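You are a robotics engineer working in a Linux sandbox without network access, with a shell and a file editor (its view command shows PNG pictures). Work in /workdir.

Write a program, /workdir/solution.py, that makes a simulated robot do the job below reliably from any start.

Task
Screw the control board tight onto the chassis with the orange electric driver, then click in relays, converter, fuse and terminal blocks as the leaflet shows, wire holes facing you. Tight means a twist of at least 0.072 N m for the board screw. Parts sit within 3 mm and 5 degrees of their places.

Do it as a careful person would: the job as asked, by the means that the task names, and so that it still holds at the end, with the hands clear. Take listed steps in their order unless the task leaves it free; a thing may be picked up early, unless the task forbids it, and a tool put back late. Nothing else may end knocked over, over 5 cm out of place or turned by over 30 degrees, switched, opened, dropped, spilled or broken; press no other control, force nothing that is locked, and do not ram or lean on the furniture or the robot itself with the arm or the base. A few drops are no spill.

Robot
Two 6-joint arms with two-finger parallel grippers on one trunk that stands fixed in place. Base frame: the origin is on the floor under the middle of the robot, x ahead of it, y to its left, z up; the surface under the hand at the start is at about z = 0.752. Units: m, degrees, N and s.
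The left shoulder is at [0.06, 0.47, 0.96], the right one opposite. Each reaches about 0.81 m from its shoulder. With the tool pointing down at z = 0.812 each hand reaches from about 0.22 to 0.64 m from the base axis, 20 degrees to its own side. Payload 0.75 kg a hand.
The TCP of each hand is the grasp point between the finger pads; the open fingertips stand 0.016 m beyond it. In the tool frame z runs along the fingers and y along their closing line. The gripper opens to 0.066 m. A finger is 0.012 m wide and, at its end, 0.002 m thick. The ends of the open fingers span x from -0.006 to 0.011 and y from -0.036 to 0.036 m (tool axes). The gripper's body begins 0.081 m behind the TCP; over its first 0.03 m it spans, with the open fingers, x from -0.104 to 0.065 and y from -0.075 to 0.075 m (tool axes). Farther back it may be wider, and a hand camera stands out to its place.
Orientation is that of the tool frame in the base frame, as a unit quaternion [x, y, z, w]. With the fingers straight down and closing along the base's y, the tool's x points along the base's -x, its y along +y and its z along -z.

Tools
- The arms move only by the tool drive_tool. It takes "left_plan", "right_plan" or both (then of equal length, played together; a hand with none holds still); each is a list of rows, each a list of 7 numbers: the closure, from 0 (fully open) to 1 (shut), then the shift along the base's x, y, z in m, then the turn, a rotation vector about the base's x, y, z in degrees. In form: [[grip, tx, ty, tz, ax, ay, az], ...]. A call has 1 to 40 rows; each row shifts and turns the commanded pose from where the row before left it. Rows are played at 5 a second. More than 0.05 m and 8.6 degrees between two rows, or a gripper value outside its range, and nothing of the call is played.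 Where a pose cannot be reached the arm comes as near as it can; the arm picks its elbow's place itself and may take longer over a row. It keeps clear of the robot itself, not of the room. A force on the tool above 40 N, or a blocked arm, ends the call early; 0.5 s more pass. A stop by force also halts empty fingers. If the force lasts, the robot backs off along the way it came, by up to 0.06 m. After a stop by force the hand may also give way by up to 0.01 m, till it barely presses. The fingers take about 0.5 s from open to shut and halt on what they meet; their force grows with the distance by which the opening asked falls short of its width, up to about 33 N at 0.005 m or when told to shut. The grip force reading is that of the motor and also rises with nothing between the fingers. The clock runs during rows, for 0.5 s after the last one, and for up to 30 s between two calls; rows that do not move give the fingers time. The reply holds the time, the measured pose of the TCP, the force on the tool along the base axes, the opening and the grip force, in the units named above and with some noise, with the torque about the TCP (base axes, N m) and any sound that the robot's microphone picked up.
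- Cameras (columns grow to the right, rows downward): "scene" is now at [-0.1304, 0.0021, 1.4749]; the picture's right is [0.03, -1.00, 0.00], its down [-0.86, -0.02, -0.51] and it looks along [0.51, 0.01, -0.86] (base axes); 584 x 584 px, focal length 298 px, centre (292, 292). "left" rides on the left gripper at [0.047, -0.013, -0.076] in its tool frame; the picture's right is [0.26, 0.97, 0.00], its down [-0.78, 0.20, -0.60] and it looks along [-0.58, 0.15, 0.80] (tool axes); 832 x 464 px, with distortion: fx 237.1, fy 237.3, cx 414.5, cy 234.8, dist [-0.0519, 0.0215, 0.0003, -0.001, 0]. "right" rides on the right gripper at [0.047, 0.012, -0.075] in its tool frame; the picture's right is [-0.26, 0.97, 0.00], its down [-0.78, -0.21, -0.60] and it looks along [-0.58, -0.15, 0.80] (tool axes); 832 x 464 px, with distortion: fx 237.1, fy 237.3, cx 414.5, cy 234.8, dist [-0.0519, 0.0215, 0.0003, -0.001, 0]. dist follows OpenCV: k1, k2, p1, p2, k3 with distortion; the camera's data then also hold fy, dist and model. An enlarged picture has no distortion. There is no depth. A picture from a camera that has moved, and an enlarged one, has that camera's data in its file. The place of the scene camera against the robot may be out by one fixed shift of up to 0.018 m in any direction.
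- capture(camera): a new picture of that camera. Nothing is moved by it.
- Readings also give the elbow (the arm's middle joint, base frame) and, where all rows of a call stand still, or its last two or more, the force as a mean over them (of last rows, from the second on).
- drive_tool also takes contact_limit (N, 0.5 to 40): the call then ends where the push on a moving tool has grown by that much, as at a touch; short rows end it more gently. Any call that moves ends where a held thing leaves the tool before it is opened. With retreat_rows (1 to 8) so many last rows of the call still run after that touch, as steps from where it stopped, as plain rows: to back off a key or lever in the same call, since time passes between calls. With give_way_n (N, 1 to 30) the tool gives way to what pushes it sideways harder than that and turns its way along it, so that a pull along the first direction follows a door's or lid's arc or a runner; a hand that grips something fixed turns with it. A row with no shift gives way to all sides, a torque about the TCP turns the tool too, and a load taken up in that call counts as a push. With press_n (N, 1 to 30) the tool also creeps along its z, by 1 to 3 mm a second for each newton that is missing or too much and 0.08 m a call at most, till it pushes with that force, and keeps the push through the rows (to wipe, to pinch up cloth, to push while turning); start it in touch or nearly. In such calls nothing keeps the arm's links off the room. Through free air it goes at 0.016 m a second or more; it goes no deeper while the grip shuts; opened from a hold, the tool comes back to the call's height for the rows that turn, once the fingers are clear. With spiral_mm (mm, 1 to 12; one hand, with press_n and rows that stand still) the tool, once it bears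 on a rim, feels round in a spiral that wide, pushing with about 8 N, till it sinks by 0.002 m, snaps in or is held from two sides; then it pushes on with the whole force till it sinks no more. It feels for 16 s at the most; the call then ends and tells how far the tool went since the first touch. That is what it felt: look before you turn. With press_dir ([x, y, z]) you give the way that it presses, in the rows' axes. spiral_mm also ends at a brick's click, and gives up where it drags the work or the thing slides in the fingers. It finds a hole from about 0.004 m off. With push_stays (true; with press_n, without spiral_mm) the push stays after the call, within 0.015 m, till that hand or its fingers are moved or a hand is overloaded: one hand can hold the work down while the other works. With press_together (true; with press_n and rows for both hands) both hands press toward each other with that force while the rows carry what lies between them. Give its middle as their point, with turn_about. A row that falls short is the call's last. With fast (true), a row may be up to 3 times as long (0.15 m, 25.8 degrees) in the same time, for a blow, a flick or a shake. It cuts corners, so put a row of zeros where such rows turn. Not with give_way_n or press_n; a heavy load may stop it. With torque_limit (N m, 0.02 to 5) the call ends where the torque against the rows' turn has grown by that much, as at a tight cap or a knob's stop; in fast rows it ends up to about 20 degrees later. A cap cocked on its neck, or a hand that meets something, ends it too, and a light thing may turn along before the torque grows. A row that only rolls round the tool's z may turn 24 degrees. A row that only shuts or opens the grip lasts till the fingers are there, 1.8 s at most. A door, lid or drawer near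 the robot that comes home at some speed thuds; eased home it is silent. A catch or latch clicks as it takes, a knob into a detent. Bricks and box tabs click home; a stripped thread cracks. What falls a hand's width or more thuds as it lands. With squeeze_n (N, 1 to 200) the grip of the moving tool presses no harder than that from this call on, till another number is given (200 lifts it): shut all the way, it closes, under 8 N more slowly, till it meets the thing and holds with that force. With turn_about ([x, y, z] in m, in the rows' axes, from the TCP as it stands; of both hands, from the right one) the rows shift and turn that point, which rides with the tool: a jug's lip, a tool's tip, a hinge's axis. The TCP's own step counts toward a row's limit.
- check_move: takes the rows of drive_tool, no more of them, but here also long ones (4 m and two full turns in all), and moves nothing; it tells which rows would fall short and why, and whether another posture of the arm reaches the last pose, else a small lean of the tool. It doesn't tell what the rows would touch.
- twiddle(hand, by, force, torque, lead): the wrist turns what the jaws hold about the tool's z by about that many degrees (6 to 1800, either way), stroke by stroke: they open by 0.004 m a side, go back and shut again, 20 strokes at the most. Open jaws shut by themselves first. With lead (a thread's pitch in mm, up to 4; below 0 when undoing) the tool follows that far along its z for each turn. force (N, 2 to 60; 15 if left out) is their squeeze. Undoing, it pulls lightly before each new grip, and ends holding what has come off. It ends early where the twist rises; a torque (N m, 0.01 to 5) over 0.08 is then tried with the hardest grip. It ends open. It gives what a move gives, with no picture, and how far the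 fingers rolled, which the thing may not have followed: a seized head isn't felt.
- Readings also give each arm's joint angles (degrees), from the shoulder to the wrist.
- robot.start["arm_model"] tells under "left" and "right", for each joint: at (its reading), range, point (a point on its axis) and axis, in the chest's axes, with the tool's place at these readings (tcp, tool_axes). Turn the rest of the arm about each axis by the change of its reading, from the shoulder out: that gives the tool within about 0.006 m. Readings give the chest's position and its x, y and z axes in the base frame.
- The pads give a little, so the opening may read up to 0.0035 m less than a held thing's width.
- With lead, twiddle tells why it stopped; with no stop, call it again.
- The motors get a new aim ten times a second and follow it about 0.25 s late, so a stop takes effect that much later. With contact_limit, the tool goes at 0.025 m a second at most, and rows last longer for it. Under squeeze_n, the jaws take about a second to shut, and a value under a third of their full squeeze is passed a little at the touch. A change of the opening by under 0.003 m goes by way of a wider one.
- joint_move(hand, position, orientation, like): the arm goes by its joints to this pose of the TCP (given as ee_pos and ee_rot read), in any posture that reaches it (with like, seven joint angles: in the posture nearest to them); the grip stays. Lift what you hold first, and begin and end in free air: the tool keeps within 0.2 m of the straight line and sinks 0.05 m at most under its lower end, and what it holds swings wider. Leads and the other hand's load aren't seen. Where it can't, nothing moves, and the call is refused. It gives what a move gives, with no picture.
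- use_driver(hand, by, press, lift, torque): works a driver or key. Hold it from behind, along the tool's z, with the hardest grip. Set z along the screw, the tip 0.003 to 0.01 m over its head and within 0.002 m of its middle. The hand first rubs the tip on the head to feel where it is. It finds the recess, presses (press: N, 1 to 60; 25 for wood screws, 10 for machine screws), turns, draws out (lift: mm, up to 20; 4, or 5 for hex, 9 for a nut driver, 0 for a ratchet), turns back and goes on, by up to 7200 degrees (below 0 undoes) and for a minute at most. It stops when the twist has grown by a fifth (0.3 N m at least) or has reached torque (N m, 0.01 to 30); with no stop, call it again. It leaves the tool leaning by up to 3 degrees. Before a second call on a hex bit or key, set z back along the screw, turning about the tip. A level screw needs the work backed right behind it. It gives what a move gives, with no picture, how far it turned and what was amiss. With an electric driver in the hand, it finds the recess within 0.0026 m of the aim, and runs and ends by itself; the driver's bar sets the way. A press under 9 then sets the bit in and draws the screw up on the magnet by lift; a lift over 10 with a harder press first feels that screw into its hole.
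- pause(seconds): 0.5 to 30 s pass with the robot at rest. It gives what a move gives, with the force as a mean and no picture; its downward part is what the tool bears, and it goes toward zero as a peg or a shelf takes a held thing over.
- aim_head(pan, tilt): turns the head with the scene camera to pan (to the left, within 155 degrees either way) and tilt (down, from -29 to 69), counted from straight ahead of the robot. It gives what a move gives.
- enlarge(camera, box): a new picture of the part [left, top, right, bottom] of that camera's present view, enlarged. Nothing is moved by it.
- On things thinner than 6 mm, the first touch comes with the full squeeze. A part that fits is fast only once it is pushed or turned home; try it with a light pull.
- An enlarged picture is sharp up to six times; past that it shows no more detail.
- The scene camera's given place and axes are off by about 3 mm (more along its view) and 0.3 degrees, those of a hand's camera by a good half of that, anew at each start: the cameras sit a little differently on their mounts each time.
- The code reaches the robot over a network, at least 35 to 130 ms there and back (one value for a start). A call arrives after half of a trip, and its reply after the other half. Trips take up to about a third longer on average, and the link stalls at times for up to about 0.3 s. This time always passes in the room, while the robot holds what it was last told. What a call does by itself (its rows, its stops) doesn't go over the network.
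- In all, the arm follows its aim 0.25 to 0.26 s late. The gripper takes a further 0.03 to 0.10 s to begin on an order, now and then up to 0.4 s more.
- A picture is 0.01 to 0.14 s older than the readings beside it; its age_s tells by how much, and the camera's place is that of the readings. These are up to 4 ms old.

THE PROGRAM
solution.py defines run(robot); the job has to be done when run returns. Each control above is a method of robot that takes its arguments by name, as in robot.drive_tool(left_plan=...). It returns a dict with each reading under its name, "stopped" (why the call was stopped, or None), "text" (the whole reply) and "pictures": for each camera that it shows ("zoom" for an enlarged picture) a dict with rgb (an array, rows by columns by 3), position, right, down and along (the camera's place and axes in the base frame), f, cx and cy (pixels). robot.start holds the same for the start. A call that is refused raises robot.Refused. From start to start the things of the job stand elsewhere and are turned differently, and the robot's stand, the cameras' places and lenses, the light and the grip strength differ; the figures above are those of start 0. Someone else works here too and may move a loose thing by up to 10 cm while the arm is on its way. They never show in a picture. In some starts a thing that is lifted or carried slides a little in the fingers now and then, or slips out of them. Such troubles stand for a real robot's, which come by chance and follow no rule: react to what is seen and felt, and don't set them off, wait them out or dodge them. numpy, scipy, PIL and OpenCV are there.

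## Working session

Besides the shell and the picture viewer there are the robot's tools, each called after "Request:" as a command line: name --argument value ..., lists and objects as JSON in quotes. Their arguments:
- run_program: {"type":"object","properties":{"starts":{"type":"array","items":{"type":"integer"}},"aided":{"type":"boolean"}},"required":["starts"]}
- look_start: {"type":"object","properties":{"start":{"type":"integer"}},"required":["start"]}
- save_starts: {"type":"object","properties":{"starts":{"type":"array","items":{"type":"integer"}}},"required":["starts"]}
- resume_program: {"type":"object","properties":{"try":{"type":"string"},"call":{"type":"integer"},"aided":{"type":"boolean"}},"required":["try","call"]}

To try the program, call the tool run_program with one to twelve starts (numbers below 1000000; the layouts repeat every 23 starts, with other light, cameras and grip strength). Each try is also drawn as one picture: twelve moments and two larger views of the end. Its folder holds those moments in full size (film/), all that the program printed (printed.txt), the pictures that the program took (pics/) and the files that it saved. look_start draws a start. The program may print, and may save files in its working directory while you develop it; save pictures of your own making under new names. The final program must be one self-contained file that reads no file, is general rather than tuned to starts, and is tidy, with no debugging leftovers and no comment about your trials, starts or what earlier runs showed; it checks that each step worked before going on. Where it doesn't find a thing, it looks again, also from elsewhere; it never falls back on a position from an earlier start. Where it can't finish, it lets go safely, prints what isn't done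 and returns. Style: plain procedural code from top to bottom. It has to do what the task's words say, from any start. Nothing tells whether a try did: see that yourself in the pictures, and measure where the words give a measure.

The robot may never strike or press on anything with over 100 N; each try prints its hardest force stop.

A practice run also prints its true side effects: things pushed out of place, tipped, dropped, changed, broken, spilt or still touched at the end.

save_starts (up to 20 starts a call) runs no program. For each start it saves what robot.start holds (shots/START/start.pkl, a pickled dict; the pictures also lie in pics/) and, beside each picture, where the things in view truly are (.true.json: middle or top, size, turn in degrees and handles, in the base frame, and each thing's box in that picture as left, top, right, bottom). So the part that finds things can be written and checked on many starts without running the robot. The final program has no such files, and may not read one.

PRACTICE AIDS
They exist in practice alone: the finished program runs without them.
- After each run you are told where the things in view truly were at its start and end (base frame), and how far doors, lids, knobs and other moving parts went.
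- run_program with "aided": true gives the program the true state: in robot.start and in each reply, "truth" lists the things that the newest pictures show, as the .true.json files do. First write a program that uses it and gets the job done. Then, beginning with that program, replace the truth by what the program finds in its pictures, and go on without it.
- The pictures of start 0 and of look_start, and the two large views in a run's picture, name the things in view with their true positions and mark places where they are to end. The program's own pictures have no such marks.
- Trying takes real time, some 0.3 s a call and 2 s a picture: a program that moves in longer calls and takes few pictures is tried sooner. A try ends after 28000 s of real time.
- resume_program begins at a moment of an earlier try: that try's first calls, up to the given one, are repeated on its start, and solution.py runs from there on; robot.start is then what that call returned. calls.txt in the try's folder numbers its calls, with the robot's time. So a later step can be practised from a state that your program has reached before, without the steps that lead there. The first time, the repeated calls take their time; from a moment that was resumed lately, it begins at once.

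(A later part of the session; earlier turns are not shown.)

Request:
run_program --starts '[200,201,202,203,204,205,206,207,208,209,210,211]'

```text
start 200: the program ran to its end; ended at 956 s after 706 calls; force stops 0; side effects: none; picture: runs/038_start200/film.png
truly, at the start (base frame, m): control board middle [0.389, 0.288, 0.775], turned -81.0 degrees; board screw middle [0.445, -0.286, 0.754], turned -20.0 degrees; board screw middle [0.318, -0.195, 0.75], turned -44.0 degrees; board screw middle [0.304, -0.084, 0.75], turned -172.0 degrees; blue relay middle [0.424, 0.461, 0.757], turned 113.0 degrees; yellow relay middle [0.612, 0.125, 0.757], turned -172.0 degrees; yellow relay middle [0.708, 0.395, 0.757], turned 157.0 degrees; blue relay middle [0.708, 0.255, 0.757], turned 122.0 degrees; white converter middle [0.568, 0.354, 0.753], turned 142.0 degrees; red fuse carrier middle [0.612, -0.037, 0.753], turned 91.0 degrees; grey terminal block middle [0.42, -0.171, 0.751], turned 32.0 degrees; green terminal block middle [0.543, -0.311, 0.751], turned 169.0 degrees; orange terminal block middle [0.317, -0.369, 0.751], turned -138.0 degrees; control chassis middle [0.48, 0.0, 0.765], turned -90.0 degrees; relay tray middle [0.577, 0.31, 0.744], turned -89.0 degrees; electric cross screwdriver middle [0.624, -0.288, 0.899], turned -90.0 degrees
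truly, at the end (base frame, m): control board middle [0.479, -0.001, 0.785], turned -90.0 degrees; board screw middle [0.417, 0.1, 0.766], turned 177.0 degrees; blue relay middle [0.527, 0.055, 0.792], turned -90.0 degrees; yellow relay middle [0.527, 0.018, 0.792], turned -90.0 degrees; yellow relay middle [0.527, -0.02, 0.792], turned -90.0 degrees; blue relay middle [0.527, -0.057, 0.792], turned -90.0 degrees; white converter middle [0.477, 0.057, 0.784], turned -90.0 degrees; red fuse carrier middle [0.477, -0.056, 0.787], turned -90.0 degrees; grey terminal block middle [0.422, -0.007, 0.786], turned -90.0 degrees; green terminal block middle [0.422, 0.047, 0.786], turned -90.0 degrees; orange terminal block middle [0.422, -0.053, 0.786], turned -90.0 degrees
truly, parts that move: way bar (green end pushed in: it drives in; red: o slides from -5 (shut) to 5 (open) mm: 5 at the start, 5 to 5 on the way, 5 at the end; electric cross screwdriver shaft turns from 0 (shut) to 360 (open) degrees: -0 at the start, -11172.7 to -0 on the way, -11172.7 at the end
The screw at (-63, -100) is tight: it twists back with 0.2 N m.
The screw at (63, -100) is tight: it twists back with 0.31 N m.
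The screw at (-63, 100) is tight: it twists back with 0.36 N m.
The screw at (63, 100) is tight: it twists back with 0.34 N m.
While trying to click in the yellow relay at (48.3, -19): the yellow relay has left the left hand
The control unit is put together.

start 201: the program ran to its end; ended at 1034 s after 736 calls; force stops 0; side effects: none; picture: runs/038_start201/film.png
truly, at the start (base frame, m): control board middle [0.401, 0.355, 0.775], turned -75.0 degrees; board screw middle [0.356, -0.368, 0.75], turned -115.0 degrees; board screw middle [0.541, -0.235, 0.75], turned 124.0 degrees; blue relay middle [0.631, 0.078, 0.757], turned 20.0 degrees; yellow relay middle [0.602, 0.299, 0.761], turned 173.0 degrees; yellow relay middle [0.459, 0.557, 0.757], turned -83.0 degrees; blue relay middle [0.612, 0.55, 0.757], turned 130.0 degrees; white converter middle [0.58, 0.386, 0.753], turned 98.0 degrees; red fuse carrier middle [0.637, 0.18, 0.753], turned -104.0 degrees; grey terminal block middle [0.633, 0.031, 0.751], turned 113.0 degrees; green terminal block middle [0.548, -0.329, 0.751], turned -142.0 degrees; orange terminal block middle [0.315, -0.309, 0.751], turned 104.0 degrees; terminal tray middle [0.456, -0.279, 0.744], turned -93.0 degrees; electric cross screwdriver middle [0.624, -0.238, 0.899], turned -90.0 degrees; control chassis middle [0.48, 0.05, 0.765], turned -90.0 degrees; way bar (green end pushed in: it drives in; red: o middle [0.619, -0.238, 0.848], slid to 0.005 (shut -0.005, open 0.005)
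truly, at the end (base frame, m): control board middle [0.48, 0.05, 0.785], turned -90.0 degrees; board screw middle [0.417, -0.05, 0.766], turned -13.0 degrees; blue relay middle [0.527, -0.006, 0.792], turned -90.0 degrees; yellow relay middle [0.528, 0.031, 0.792], turned -90.0 degrees; yellow relay middle [0.528, 0.069, 0.792], turned -90.0 degrees; blue relay middle [0.527, 0.106, 0.792], turned -90.0 degrees; white converter middle [0.478, 0.108, 0.784], turned -90.0 degrees; red fuse carrier middle [0.478, -0.005, 0.787], turned -91.0 degrees; grey terminal block middle [0.423, 0.044, 0.786], turned -90.0 degrees; green terminal block middle [0.423, 0.098, 0.786], turned -90.0 degrees; orange terminal block middle [0.422, -0.002, 0.786], turned -90.0 degrees
truly, parts that move: way bar (green end pushed in: it drives in; red: o slides from -5 (shut) to 5 (open) mm: 5 at the start, 5 to 5 on the way, 5 at the end; electric cross screwdriver shaft turns from 0 (shut) to 360 (open) degrees: -0 at the start, -12922.4 to 0.1 on the way, -12922.4 at the end
The screw at (-63, -100) is tight: it twists back with 0.31 N m.
The screw at (63, -100) is tight: it twists back with 0.24 N m.
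The screw at (-63, 100) is tight: it twists back with 0.25 N m.
The screw at (63, 100) is tight: it twists back with 0.26 N m.
The control unit is put together.

start 202: the program ran to its end; ended at 1015 s after 815 calls; force stops 0; side effects: none; picture: runs/038_start202/film.png
truly, at the start (base frame, m): control board middle [0.356, 0.31, 0.775], turned -78.0 degrees; board screw middle [0.455, -0.438, 0.75], turned -148.0 degrees; board screw middle [0.539, -0.178, 0.75], turned 35.0 degrees; board screw middle [0.299, -0.399, 0.75], turned -24.0 degrees; blue relay middle [0.273, 0.139, 0.757], turned 0.0 degrees; yellow relay middle [0.566, 0.247, 0.761], turned 24.0 degrees; yellow relay middle [0.594, 0.503, 0.757], turned 14.0 degrees; blue relay middle [0.707, 0.292, 0.757], turned -68.0 degrees; white converter middle [0.582, 0.093, 0.749], turned -163.0 degrees; red fuse carrier middle [0.609, -0.008, 0.753], turned -74.0 degrees; grey terminal block middle [0.498, -0.33, 0.751], turned -60.0 degrees; green terminal block middle [0.573, -0.104, 0.751], turned 68.0 degrees; orange terminal block middle [0.503, -0.408, 0.751], turned 66.0 degrees; relay tray middle [0.542, 0.306, 0.744], turned -94.0 degrees; control chassis middle [0.43, 0.0, 0.765], turned -90.0 degrees; electric cross screwdriver middle [0.574, -0.287, 0.899], turned -90.0 degrees
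truly, at the end (base frame, m): control board middle [0.43, 0.0, 0.785], turned -90.0 degrees; board screw middle [0.367, 0.1, 0.766], turned -86.0 degrees; board screw middle [0.367, -0.1, 0.766], turned -55.0 degrees; blue relay middle [0.478, 0.056, 0.792], turned -91.0 degrees; yellow relay middle [0.478, -0.019, 0.792], turned -90.0 degrees; yellow relay middle [0.478, 0.019, 0.792], turned -90.0 degrees; blue relay middle [0.478, -0.056, 0.792], turned -91.0 degrees; white converter middle [0.428, 0.058, 0.784], turned -91.0 degrees; red fuse carrier middle [0.428, -0.055, 0.787], turned -91.0 degrees; grey terminal block middle [0.373, -0.006, 0.786], turned -91.0 degrees; green terminal block middle [0.373, 0.048, 0.786], turned -90.0 degrees; orange terminal block middle [0.373, -0.052, 0.786], turned -90.0 degrees
truly, parts that move: way bar (green end pushed in: it drives in; red: o slides from -5 (shut) to 5 (open) mm: 5 at the start, 5 to 5 on the way, 5 at the end; electric cross screwdriver shaft turns from 0 (shut) to 360 (open) degrees: -0 at the start, -11807.1 to -0 on the way, -11807.1 at the end
While trying to fetch out what is hard to reach: the fuse has left the right hand
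While trying to set a screw at (-63, -100): the screw doesn't go down its hole
The screw at (-63, -100) is tight: it twists back with 0.23 N m.
The screw at (63, -100) is tight: it twists back with 0.27 N m.
The screw at (-63, 100) is tight: it twists back with 0.29 N m.
The screw at (63, 100) is tight: it twists back with 0.34 N m.
The control unit is put together.

start 203: the program ran to its end; ended at 951 s after 688 calls; force stops 0; side effects: none; picture: runs/038_start203/film.png
truly, at the start (base frame, m): control board middle [0.413, 0.45, 0.775], turned -87.0 degrees; board screw middle [0.354, -0.049, 0.75], turned -52.0 degrees; board screw middle [0.355, -0.016, 0.75], turned -103.0 degrees; board screw middle [0.421, -0.109, 0.75], turned 180.0 degrees; board screw middle [0.571, -0.069, 0.75], turned 171.0 degrees; blue relay middle [0.523, 0.645, 0.757], turned -32.0 degrees; yellow relay middle [0.736, 0.394, 0.757], turned -145.0 degrees; yellow relay middle [0.605, 0.417, 0.761], turned -122.0 degrees; blue relay middle [0.559, 0.511, 0.761], turned -47.0 degrees; white converter middle [0.642, 0.196, 0.749], turned 131.0 degrees; red fuse carrier middle [0.339, 0.17, 0.753], turned -140.0 degrees; grey terminal block middle [0.357, -0.276, 0.751], turned -72.0 degrees; green terminal block middle [0.48, -0.387, 0.751], turned 179.0 degrees; orange terminal block middle [0.546, -0.338, 0.751], turned 41.0 degrees; electric cross screwdriver middle [0.624, -0.188, 0.899], turned -90.0 degrees; way bar (green end pushed in: it drives in; red: o middle [0.619, -0.188, 0.848], slid to 0.005 (shut -0.005, open 0.005)
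truly, at the end (base frame, m): control board middle [0.48, 0.1, 0.785], turned -90.0 degrees; board screw middle [0.417, 0.2, 0.766], turned -176.0 degrees; board screw middle [0.543, 0.2, 0.766], turned 126.0 degrees; board screw middle [0.543, 0.0, 0.766], turned 118.0 degrees; board screw middle [0.417, 0.0, 0.766], turned 61.0 degrees; blue relay middle [0.528, 0.156, 0.792], turned -90.0 degrees; yellow relay middle [0.527, 0.081, 0.792], turned -89.0 degrees; yellow relay middle [0.528, 0.119, 0.792], turned -90.0 degrees; blue relay middle [0.527, 0.044, 0.792], turned -91.0 degrees; white converter middle [0.478, 0.158, 0.784], turned -90.0 degrees; red fuse carrier middle [0.477, 0.045, 0.787], turned -90.0 degrees; grey terminal block middle [0.423, 0.095, 0.786], turned -91.0 degrees; green terminal block middle [0.423, 0.149, 0.786], turned -90.0 degrees; orange terminal block middle [0.422, 0.049, 0.786], turned -91.0 degrees; board rest middle [0.413, 0.45, 0.75], turned -87.0 degrees
truly, parts that move: way bar (green end pushed in: it drives in; red: o slides from -5 (shut) to 5 (open) mm: 5 at the start, 5 to 5 on the way, 5 at the end; electric cross screwdriver shaft turns from 0 (shut) to 360 (open) degrees: -0 at the start, -10352 to -0 on the way, -10352 at the end
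The screw at (-63, -100) is tight: it twists back with 0.2 N m.
The screw at (63, -100) is tight: it twists back with 0.3 N m.
The screw at (-63, 100) is tight: it twists back with 0.2 N m.
The screw at (63, 100) is tight: it twists back with 0.34 N m.
The control unit is put together.

start 204: the program ran to its end; ended at 984 s after 702 calls; force stops 0; side effects: none; picture: runs/038_start204/film.png
truly, at the start (base frame, m): control board middle [0.421, 0.313, 0.775], turned -91.0 degrees; board screw middle [0.605, -0.184, 0.75], turned 127.0 degrees; board screw middle [0.395, -0.387, 0.75], turned 137.0 degrees; board screw middle [0.298, -0.28, 0.75], turned 43.0 degrees; blue relay middle [0.604, 0.402, 0.761], turned 92.0 degrees; yellow relay middle [0.614, 0.22, 0.761], turned -138.0 degrees; yellow relay middle [0.597, 0.534, 0.757], turned 5.0 degrees; blue relay middle [0.754, 0.329, 0.757], turned 103.0 degrees; white converter middle [0.681, 0.448, 0.749], turned 61.0 degrees; red fuse carrier middle [0.574, 0.173, 0.753], turned -43.0 degrees; grey terminal block middle [0.351, -0.116, 0.751], turned -123.0 degrees; green terminal block middle [0.396, -0.313, 0.751], turned 176.0 degrees; orange terminal block middle [0.364, -0.163, 0.751], turned 155.0 degrees; control chassis middle [0.48, 0.0, 0.765], turned -90.0 degrees; relay tray middle [0.585, 0.32, 0.744], turned -90.0 degrees; electric cross screwdriver middle [0.624, -0.288, 0.899], turned -90.0 degrees
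truly, at the end (base frame, m): control board middle [0.48, 0.0, 0.785], turned -90.0 degrees; board screw middle [0.417, -0.1, 0.766], turned 63.0 degrees; blue relay middle [0.528, 0.057, 0.792], turned -91.0 degrees; yellow relay middle [0.528, 0.02, 0.792], turned -90.0 degrees; yellow relay middle [0.528, -0.018, 0.792], turned -90.0 degrees; blue relay middle [0.528, -0.056, 0.792], turned -90.0 degrees; white converter middle [0.478, 0.058, 0.784], turned -91.0 degrees; red fuse carrier middle [0.478, -0.055, 0.787], turned -89.0 degrees; grey terminal block middle [0.423, -0.006, 0.786], turned -89.0 degrees; green terminal block middle [0.423, 0.048, 0.786], turned -90.0 degrees; orange terminal block middle [0.423, -0.052, 0.786], turned -90.0 degrees
truly, parts that move: way bar (green end pushed in: it drives in; red: o slides from -5 (shut) to 5 (open) mm: 5 at the start, 5 to 5 on the way, 5 at the end; electric cross screwdriver shaft turns from 0 (shut) to 360 (open) degrees: -0 at the start, -13846.8 to -0 on the way, -13846.8 at the end
The screw at (-63, -100) is tight: it twists back with 0.22 N m.
The screw at (63, -100) is tight: it twists back with 0.34 N m.
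The screw at (-63, 100) is tight: it twists back with 0.32 N m.
The screw at (63, 100) is tight: it twists back with 0.18 N m.
The control unit is put together.

start 205: the program ran to its end; ended at 878 s after 661 calls; force stops 0; side effects: none; picture: runs/038_start205/film.png
truly, at the start (base frame, m): control board middle [0.347, 0.181, 0.775], turned -92.0 degrees; board screw middle [0.556, -0.222, 0.75], turned 173.0 degrees; board screw middle [0.287, -0.614, 0.75], turned -37.0 degrees; board screw middle [0.289, -0.283, 0.75], turned -136.0 degrees; board screw middle [0.483, -0.327, 0.75], turned -36.0 degrees; blue relay middle [0.56, -0.046, 0.757], turned 179.0 degrees; yellow relay middle [0.616, -0.147, 0.757], turned -172.0 degrees; yellow relay middle [0.588, 0.307, 0.757], turned -172.0 degrees; blue relay middle [0.633, 0.079, 0.757], turned 7.0 degrees; white converter middle [0.499, 0.2, 0.753], turned -34.0 degrees; red fuse carrier middle [0.292, -0.017, 0.753], turned 6.0 degrees; grey terminal block middle [0.274, -0.511, 0.751], turned -12.0 degrees; green terminal block middle [0.609, -0.249, 0.751], turned -33.0 degrees; orange terminal block middle [0.341, -0.539, 0.751], turned 129.0 degrees; electric cross screwdriver middle [0.574, -0.438, 0.899], turned -90.0 degrees; control chassis middle [0.43, -0.15, 0.765], turned -90.0 degrees
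truly, at the end (base frame, m): control board middle [0.43, -0.15, 0.785], turned -90.0 degrees; board screw middle [0.367, -0.05, 0.766], turned 166.0 degrees; blue relay middle [0.478, -0.094, 0.792], turned -90.0 degrees; yellow relay middle [0.478, -0.131, 0.792], turned -90.0 degrees; yellow relay middle [0.478, -0.169, 0.792], turned -90.0 degrees; blue relay middle [0.478, -0.206, 0.792], turned -90.0 degrees; white converter middle [0.428, -0.092, 0.784], turned -90.0 degrees; red fuse carrier middle [0.428, -0.205, 0.787], turned -90.0 degrees; grey terminal block middle [0.373, -0.156, 0.786], turned -90.0 degrees; green terminal block middle [0.373, -0.102, 0.786], turned -90.0 degrees; orange terminal block middle [0.373, -0.202, 0.786], turned -91.0 degrees; cross screwdriver middle [0.575, -0.524, 0.841], turned -90.0 degrees; electric cross screwdriver middle [0.575, -0.44, 0.899], turned -91.0 degrees; terminal tray middle [0.415, -0.47, 0.744], turned -90.0 degrees; way bar (green end pushed in: it drives in; red: o middle [0.57, -0.439, 0.848], slid to 0.005 (shut -0.005, open 0.005)
truly, parts that move: electric cross screwdriver shaft turns from 0 (shut) to 360 (open) degrees: -0 at the start, -12212.7 to -0 on the way, -12212.7 at the end; way bar (green end pushed in: it drives in; red: o slides from -5 (shut) to 5 (open) mm: 5 at the start, 5 to 5 on the way, 5 at the end
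The screw at (-63, -100) is tight: it twists back with 0.34 N m.
The screw at (63, -100) is tight: it twists back with 0.32 N m.
The screw at (-63, 100) is tight: it twists back with 0.3 N m.
The screw at (63, 100) is tight: it twists back with 0.49 N m.
The control unit is put together.

start 206: the program ran to its end; ended at 938 s after 707 calls; force stops 0; side effects: none; picture: runs/038_start206/film.png
truly, at the start (base frame, m): control board middle [0.418, 0.306, 0.775], turned -93.0 degrees; board screw middle [0.308, -0.248, 0.75], turned -52.0 degrees; board screw middle [0.482, -0.173, 0.75], turned -24.0 degrees; blue relay middle [0.327, 0.135, 0.757], turned 115.0 degrees; yellow relay middle [0.609, 0.337, 0.761], turned 84.0 degrees; yellow relay middle [0.604, 0.405, 0.761], turned -68.0 degrees; blue relay middle [0.746, 0.246, 0.757], turned -147.0 degrees; white converter middle [0.705, 0.384, 0.749], turned 56.0 degrees; red fuse carrier middle [0.323, -0.008, 0.753], turned 6.0 degrees; grey terminal block middle [0.338, -0.385, 0.751], turned -14.0 degrees; green terminal block middle [0.631, -0.164, 0.751], turned 154.0 degrees; orange terminal block middle [0.475, -0.394, 0.755], turned 4.0 degrees; relay tray middle [0.588, 0.308, 0.744], turned -89.0 degrees; control chassis middle [0.48, 0.0, 0.765], turned -90.0 degrees; electric cross screwdriver middle [0.624, -0.288, 0.899], turned -90.0 degrees; way bar (green end pushed in: it drives in; red: o middle [0.619, -0.288, 0.848], slid to 0.005 (shut -0.005, open 0.005)
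truly, at the end (base frame, m): control board middle [0.48, 0.0, 0.785], turned -90.0 degrees; board screw middle [0.417, -0.1, 0.766], turned 128.0 degrees; blue relay middle [0.528, 0.056, 0.792], turned -90.0 degrees; yellow relay middle [0.528, -0.019, 0.792], turned -90.0 degrees; yellow relay middle [0.528, 0.019, 0.792], turned -90.0 degrees; blue relay middle [0.528, -0.056, 0.792], turned -90.0 degrees; white converter middle [0.478, 0.058, 0.784], turned -90.0 degrees; red fuse carrier middle [0.478, -0.055, 0.787], turned -89.0 degrees; grey terminal block middle [0.423, -0.006, 0.786], turned -90.0 degrees; green terminal block middle [0.423, 0.048, 0.786], turned -90.0 degrees; orange terminal block middle [0.423, -0.052, 0.786], turned -90.0 degrees
truly, parts that move: way bar (green end pushed in: it drives in; red: o slides from -5 (shut) to 5 (open) mm: 5 at the start, 5 to 5 on the way, 5 at the end; electric cross screwdriver shaft turns from 0 (shut) to 360 (open) degrees: -0 at the start, -11214.9 to -0 on the way, -11214.7 at the end
The screw at (-63, -100) is tight: it twists back with 0.22 N m.
The screw at (63, -100) is tight: it twists back with 0.24 N m.
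The screw at (-63, 100) is tight: it twists back with 0.33 N m.
The screw at (63, 100) is tight: it twists back with 0.39 N m.
While trying to click in the yellow relay at (48.3, -19): the yellow relay isn't where it was seen
The control unit is put together.

start 207: the program ran to its end; ended at 987 s after 710 calls; force stops 0; side effects: none; picture: runs/038_start207/film.png
truly, at the start (base frame, m): control board middle [0.374, 0.239, 0.775], turned -86.0 degrees; board screw middle [0.487, -0.31, 0.75], turned 18.0 degrees; board screw middle [0.313, -0.168, 0.75], turned 0.0 degrees; board screw middle [0.329, -0.235, 0.75], turned 98.0 degrees; blue relay middle [0.425, 0.432, 0.757], turned 49.0 degrees; yellow relay middle [0.588, 0.327, 0.761], turned -63.0 degrees; yellow relay middle [0.499, 0.501, 0.757], turned -95.0 degrees; blue relay middle [0.273, -0.005, 0.757], turned 63.0 degrees; white converter middle [0.594, 0.108, 0.749], turned 131.0 degrees; red fuse carrier middle [0.702, 0.248, 0.753], turned -32.0 degrees; grey terminal block middle [0.561, -0.081, 0.751], turned -171.0 degrees; green terminal block middle [0.376, -0.221, 0.751], turned 4.0 degrees; orange terminal block middle [0.589, -0.192, 0.751], turned -65.0 degrees; control chassis middle [0.43, -0.05, 0.765], turned -90.0 degrees; electric cross screwdriver middle [0.574, -0.338, 0.899], turned -90.0 degrees; way bar (green end pushed in: it drives in; red: o middle [0.569, -0.338, 0.848], slid to 0.005 (shut -0.005, open 0.005)
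truly, at the end (base frame, m): control board middle [0.43, -0.05, 0.785], turned -90.0 degrees; board screw middle [0.367, -0.15, 0.766], turned -54.0 degrees; board screw middle [0.493, 0.05, 0.766], turned -14.0 degrees; blue relay middle [0.478, 0.006, 0.792], turned -90.0 degrees; yellow relay middle [0.478, -0.069, 0.792], turned -90.0 degrees; yellow relay middle [0.478, -0.031, 0.792], turned -90.0 degrees; blue relay middle [0.478, -0.106, 0.792], turned -90.0 degrees; white converter middle [0.428, 0.008, 0.784], turned -90.0 degrees; red fuse carrier middle [0.428, -0.105, 0.787], turned -90.0 degrees; grey terminal block middle [0.373, -0.057, 0.786], turned -90.0 degrees; green terminal block middle [0.373, -0.003, 0.786], turned -89.0 degrees; orange terminal block middle [0.373, -0.103, 0.786], turned -89.0 degrees; cross screwdriver middle [0.575, -0.424, 0.841], turned -90.0 degrees; terminal tray middle [0.415, -0.37, 0.744], turned -90.0 degrees
truly, parts that move: way bar (green end pushed in: it drives in; red: o slides from -5 (shut) to 5 (open) mm: 5 at the start, 5 to 5 on the way, 5 at the end; electric cross screwdriver shaft turns from 0 (shut) to 360 (open) degrees: -0 at the start, -13932 to -0 on the way, -13932 at the end
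The screw at (-63, -100) is tight: it twists back with 0.2 N m.
The screw at (63, -100) is tight: it twists back with 0.35 N m.
The screw at (-63, 100) is tight: it twists back with 0.52 N m.
The screw at (63, 100) is tight: it twists back with 0.18 N m.
While trying to click in the yellow relay at (48.3, -19): the yellow relay isn't where it was seen
The control unit is put together.

start 208: the program ran to its end; ended at 1076 s after 783 calls; force stops 0; side effects: none; picture: runs/038_start208/film.png
truly, at the start (base frame, m): control board middle [0.448, 0.295, 0.775], turned -102.0 degrees; board screw middle [0.377, -0.092, 0.75], turned 133.0 degrees; board screw middle [0.458, -0.408, 0.75], turned 139.0 degrees; board screw middle [0.368, 0.063, 0.75], turned 137.0 degrees; board screw middle [0.44, -0.443, 0.75], turned 134.0 degrees; blue relay middle [0.688, 0.117, 0.757], turned 98.0 degrees; yellow relay middle [0.398, 0.012, 0.757], turned -17.0 degrees; yellow relay middle [0.75, 0.306, 0.757], turned -28.0 degrees; blue relay middle [0.614, 0.486, 0.757], turned 141.0 degrees; white converter middle [0.626, 0.346, 0.753], turned 25.0 degrees; red fuse carrier middle [0.535, 0.497, 0.753], turned 112.0 degrees; grey terminal block middle [0.45, -0.237, 0.751], turned -22.0 degrees; green terminal block middle [0.507, -0.213, 0.755], turned -118.0 degrees; orange terminal block middle [0.366, -0.14, 0.751], turned 171.0 degrees; control chassis middle [0.53, 0.0, 0.765], turned -90.0 degrees; relay tray middle [0.635, 0.32, 0.744], turned -90.0 degrees
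truly, at the end (base frame, m): control board middle [0.53, 0.0, 0.785], turned -90.0 degrees; board screw middle [0.593, 0.1, 0.766], turned 65.0 degrees; board screw middle [0.467, 0.1, 0.766], turned 48.0 degrees; blue relay middle [0.578, -0.057, 0.792], turned -90.0 degrees; yellow relay middle [0.578, 0.019, 0.792], turned -91.0 degrees; yellow relay middle [0.578, -0.019, 0.792], turned -90.0 degrees; blue relay middle [0.578, 0.056, 0.792], turned -90.0 degrees; white converter middle [0.528, 0.058, 0.784], turned -90.0 degrees; red fuse carrier middle [0.528, -0.055, 0.787], turned -90.0 degrees; grey terminal block middle [0.473, -0.006, 0.786], turned -91.0 degrees; green terminal block middle [0.473, 0.048, 0.786], turned -91.0 degrees; orange terminal block middle [0.473, -0.052, 0.786], turned -90.0 degrees
truly, parts that move: way bar (green end pushed in: it drives in; red: o slides from -5 (shut) to 5 (open) mm: 5 at the start, 5 to 5 on the way, 5 at the end
The screw at (-63, -100) is tight: it twists back with 0.26 N m.
The screw at (63, -100) is tight: it twists back with 0.31 N m.
The screw at (-63, 100) is tight: it twists back with 0.38 N m.
The screw at (63, 100) is tight: it twists back with 0.44 N m.
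The control unit is put together.

start 209: the program ran to its end; ended at 1031 s after 721 calls; force stops 0; side effects: none; picture: runs/038_start209/film.png
truly, at the start (base frame, m): control board middle [0.351, 0.364, 0.775], turned -96.0 degrees; board screw middle [0.389, -0.276, 0.747], turned 98.0 degrees; board screw middle [0.262, -0.013, 0.75], turned 18.0 degrees; board screw middle [0.49, -0.229, 0.75], turned -129.0 degrees; board screw middle [0.574, -0.071, 0.75], turned -171.0 degrees; blue relay middle [0.57, 0.473, 0.761], turned 161.0 degrees; yellow relay middle [0.51, 0.415, 0.761], turned 158.0 degrees; yellow relay middle [0.566, 0.252, 0.757], turned 103.0 degrees; blue relay middle [0.597, -0.001, 0.757], turned -41.0 degrees; white converter middle [0.425, 0.638, 0.749], turned -74.0 degrees; red fuse carrier middle [0.605, 0.174, 0.753], turned 163.0 degrees; grey terminal block middle [0.302, -0.048, 0.751], turned 101.0 degrees; green terminal block middle [0.296, -0.378, 0.751], turned 133.0 degrees; orange terminal block middle [0.359, -0.106, 0.751], turned -35.0 degrees; electric cross screwdriver middle [0.574, -0.188, 0.899], turned -90.0 degrees; control chassis middle [0.43, 0.1, 0.765], turned -90.0 degrees
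truly, at the end (base frame, m): control board middle [0.43, 0.1, 0.785], turned -90.0 degrees; board screw middle [0.367, 0.2, 0.766], turned 177.0 degrees; blue relay middle [0.478, 0.156, 0.792], turned -90.0 degrees; yellow relay middle [0.478, 0.119, 0.792], turned -89.0 degrees; yellow relay middle [0.478, 0.082, 0.792], turned -90.0 degrees; blue relay middle [0.478, 0.044, 0.792], turned -91.0 degrees; white converter middle [0.428, 0.158, 0.784], turned -90.0 degrees; red fuse carrier middle [0.428, 0.045, 0.787], turned -90.0 degrees; grey terminal block middle [0.373, 0.094, 0.786], turned -90.0 degrees; green terminal block middle [0.373, 0.148, 0.786], turned -90.0 degrees; orange terminal block middle [0.373, 0.048, 0.786], turned -90.0 degrees; board rest middle [0.351, 0.364, 0.75], turned -96.0 degrees
truly, parts that move: way bar (green end pushed in: it drives in; red: o slides from -5 (shut) to 5 (open) mm: 5 at the start, 5 to 5 on the way, 5 at the end; electric cross screwdriver shaft turns from 0 (shut) to 360 (open) degrees: -0 at the start, -13666.2 to -0 on the way, -13666.2 at the end
The screw at (-63, -100) is tight: it twists back with 0.22 N m.
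The screw at (63, -100) is tight: it twists back with 0.29 N m.
The screw at (-63, 100) is tight: it twists back with 0.36 N m.
The screw at (63, 100) is tight: it twists back with 0.29 N m.
The control unit is put together.

start 210: the program ran to its end; ended at 893 s after 671 calls; force stops 1, the hardest at 40 N; side effects: none; picture: runs/038_start210/film.png
truly, at the start (base frame, m): control board middle [0.393, 0.322, 0.775], turned -92.0 degrees; board screw middle [0.29, 0.099, 0.75], turned -83.0 degrees; board screw middle [0.395, -0.486, 0.75], turned -31.0 degrees; board screw middle [0.304, -0.357, 0.75], turned -3.0 degrees; board screw middle [0.391, -0.434, 0.75], turned -54.0 degrees; blue relay middle [0.604, 0.318, 0.761], turned 101.0 degrees; yellow relay middle [0.626, 0.09, 0.757], turned -141.0 degrees; yellow relay middle [0.457, 0.462, 0.757], turned 89.0 degrees; blue relay middle [0.549, 0.365, 0.761], turned 28.0 degrees; white converter middle [0.698, 0.191, 0.749], turned 34.0 degrees; red fuse carrier middle [0.592, 0.515, 0.753], turned -117.0 degrees; grey terminal block middle [0.328, -0.05, 0.751], turned 106.0 degrees; green terminal block middle [0.548, -0.383, 0.751], turned -69.0 degrees; orange terminal block middle [0.508, -0.179, 0.751], turned -85.0 degrees; control chassis middle [0.48, 0.0, 0.765], turned -90.0 degrees; electric cross screwdriver middle [0.624, -0.288, 0.899], turned -90.0 degrees
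truly, at the end (base frame, m): control board middle [0.48, 0.0, 0.785], turned -90.0 degrees; board screw middle [0.543, 0.1, 0.766], turned -104.0 degrees; board screw middle [0.417, -0.1, 0.766], turned -62.0 degrees; board screw middle [0.543, -0.1, 0.766], turned -52.0 degrees; blue relay middle [0.528, -0.056, 0.792], turned -90.0 degrees; yellow relay middle [0.528, -0.019, 0.792], turned -91.0 degrees; yellow relay middle [0.528, 0.019, 0.792], turned -89.0 degrees; blue relay middle [0.528, 0.056, 0.792], turned -90.0 degrees; white converter middle [0.478, 0.058, 0.784], turned -90.0 degrees; red fuse carrier middle [0.478, -0.055, 0.787], turned -90.0 degrees; grey terminal block middle [0.423, -0.006, 0.786], turned -90.0 degrees; green terminal block middle [0.423, 0.048, 0.786], turned -91.0 degrees; orange terminal block middle [0.423, -0.052, 0.786], turned -91.0 degrees
truly, parts that move: way bar (green end pushed in: it drives in; red: o slides from -5 (shut) to 5 (open) mm: 5 at the start, 5 to 5 on the way, 5 at the end; electric cross screwdriver shaft turns from 0 (shut) to 360 (open) degrees: -0 at the start, -10706 to -0 on the way, -10706 at the end
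The screw at (-63, -100) is tight: it twists back with 0.3 N m.
The screw at (63, -100) is tight: it twists back with 0.23 N m.
The screw at (-63, 100) is tight: it twists back with 0.18 N m.
The screw at (63, 100) is tight: it twists back with 0.44 N m.
The control unit is put together.

start 211: the program ran to its end; ended at 945 s after 704 calls; force stops 0; side effects: none; picture: runs/038_start211/film.png
truly, at the start (base frame, m): control board middle [0.348, 0.289, 0.775], turned -86.0 degrees; board screw middle [0.575, -0.228, 0.75], turned -52.0 degrees; board screw middle [0.418, -0.474, 0.754], turned 157.0 degrees; board screw middle [0.369, -0.249, 0.75], turned 88.0 degrees; board screw middle [0.565, -0.145, 0.75], turned -111.0 degrees; blue relay middle [0.633, -0.007, 0.757], turned -93.0 degrees; yellow relay middle [0.278, 0.001, 0.757], turned 96.0 degrees; yellow relay middle [0.562, 0.228, 0.761], turned 74.0 degrees; blue relay middle [0.287, 0.124, 0.757], turned -35.0 degrees; white converter middle [0.646, 0.23, 0.749], turned -21.0 degrees; red fuse carrier middle [0.514, 0.288, 0.757], turned 160.0 degrees; grey terminal block middle [0.389, -0.519, 0.751], turned -77.0 degrees; green terminal block middle [0.294, -0.188, 0.751], turned -7.0 degrees; orange terminal block middle [0.476, -0.519, 0.751], turned -64.0 degrees; control chassis middle [0.43, -0.05, 0.765], turned -90.0 degrees; electric cross screwdriver middle [0.574, -0.337, 0.899], turned -90.0 degrees
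truly, at the end (base frame, m): control board middle [0.43, -0.049, 0.785], turned -90.0 degrees; board screw middle [0.367, -0.15, 0.766], turned -118.0 degrees; board screw middle [0.493, -0.15, 0.766], turned 37.0 degrees; blue relay middle [0.478, -0.105, 0.792], turned -90.0 degrees; yellow relay middle [0.478, -0.03, 0.792], turned -90.0 degrees; yellow relay middle [0.478, -0.068, 0.792], turned -90.0 degrees; blue relay middle [0.478, 0.007, 0.792], turned -90.0 degrees; white converter middle [0.428, 0.009, 0.784], turned -90.0 degrees; red fuse carrier middle [0.427, -0.104, 0.787], turned -91.0 degrees; grey terminal block middle [0.373, -0.055, 0.786], turned -90.0 degrees; green terminal block middle [0.373, -0.001, 0.786], turned -91.0 degrees; orange terminal block middle [0.373, -0.101, 0.786], turned -90.0 degrees; cross screwdriver middle [0.575, -0.424, 0.841], turned -90.0 degrees; terminal tray middle [0.415, -0.37, 0.744], turned -90.0 degrees
truly, parts that move: way bar (green end pushed in: it drives in; red: o slides from -5 (shut) to 5 (open) mm: 5 at the start, 5 to 5 on the way, 5 at the end; electric cross screwdriver shaft turns from 0 (shut) to 360 (open) degrees: -0 at the start, -12228.9 to -0 on the way, -12228.9 at the end
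The screw at (-63, -100) is tight: it twists back with 0.39 N m.
The screw at (63, -100) is tight: it twists back with 0.29 N m.
The screw at (-63, 100) is tight: it twists back with 0.36 N m.
The screw at (63, 100) is tight: it twists back with 0.37 N m.
The control unit is put together.
```

```bash
cd /workdir && cp solution.py dev/good_038.py && ls runs/038_start210 && grep -n -i -E "stop|force" runs/038_start210/calls.txt | grep -v contact_limit | head -20; head -5 runs/038_start210/calls.txt | cut -c1-300; cat runs/038_start210/printed.txt
```

```text
calls.txt
film
film.png
pics
printed.txt
solution.py
1 0.8 s joint_move
2 4.4 s drive_tool
3 5.2 s joint_move
4 9.2 s drive_tool
5 10.3 s aim_head
The screw at (-63, -100) is tight: it twists back with 0.3 N m.
The screw at (63, -100) is tight: it twists back with 0.23 N m.
The screw at (-63, 100) is tight: it twists back with 0.18 N m.
The screw at (63, 100) is tight: it twists back with 0.44 N m.
The control unit is put together.
```

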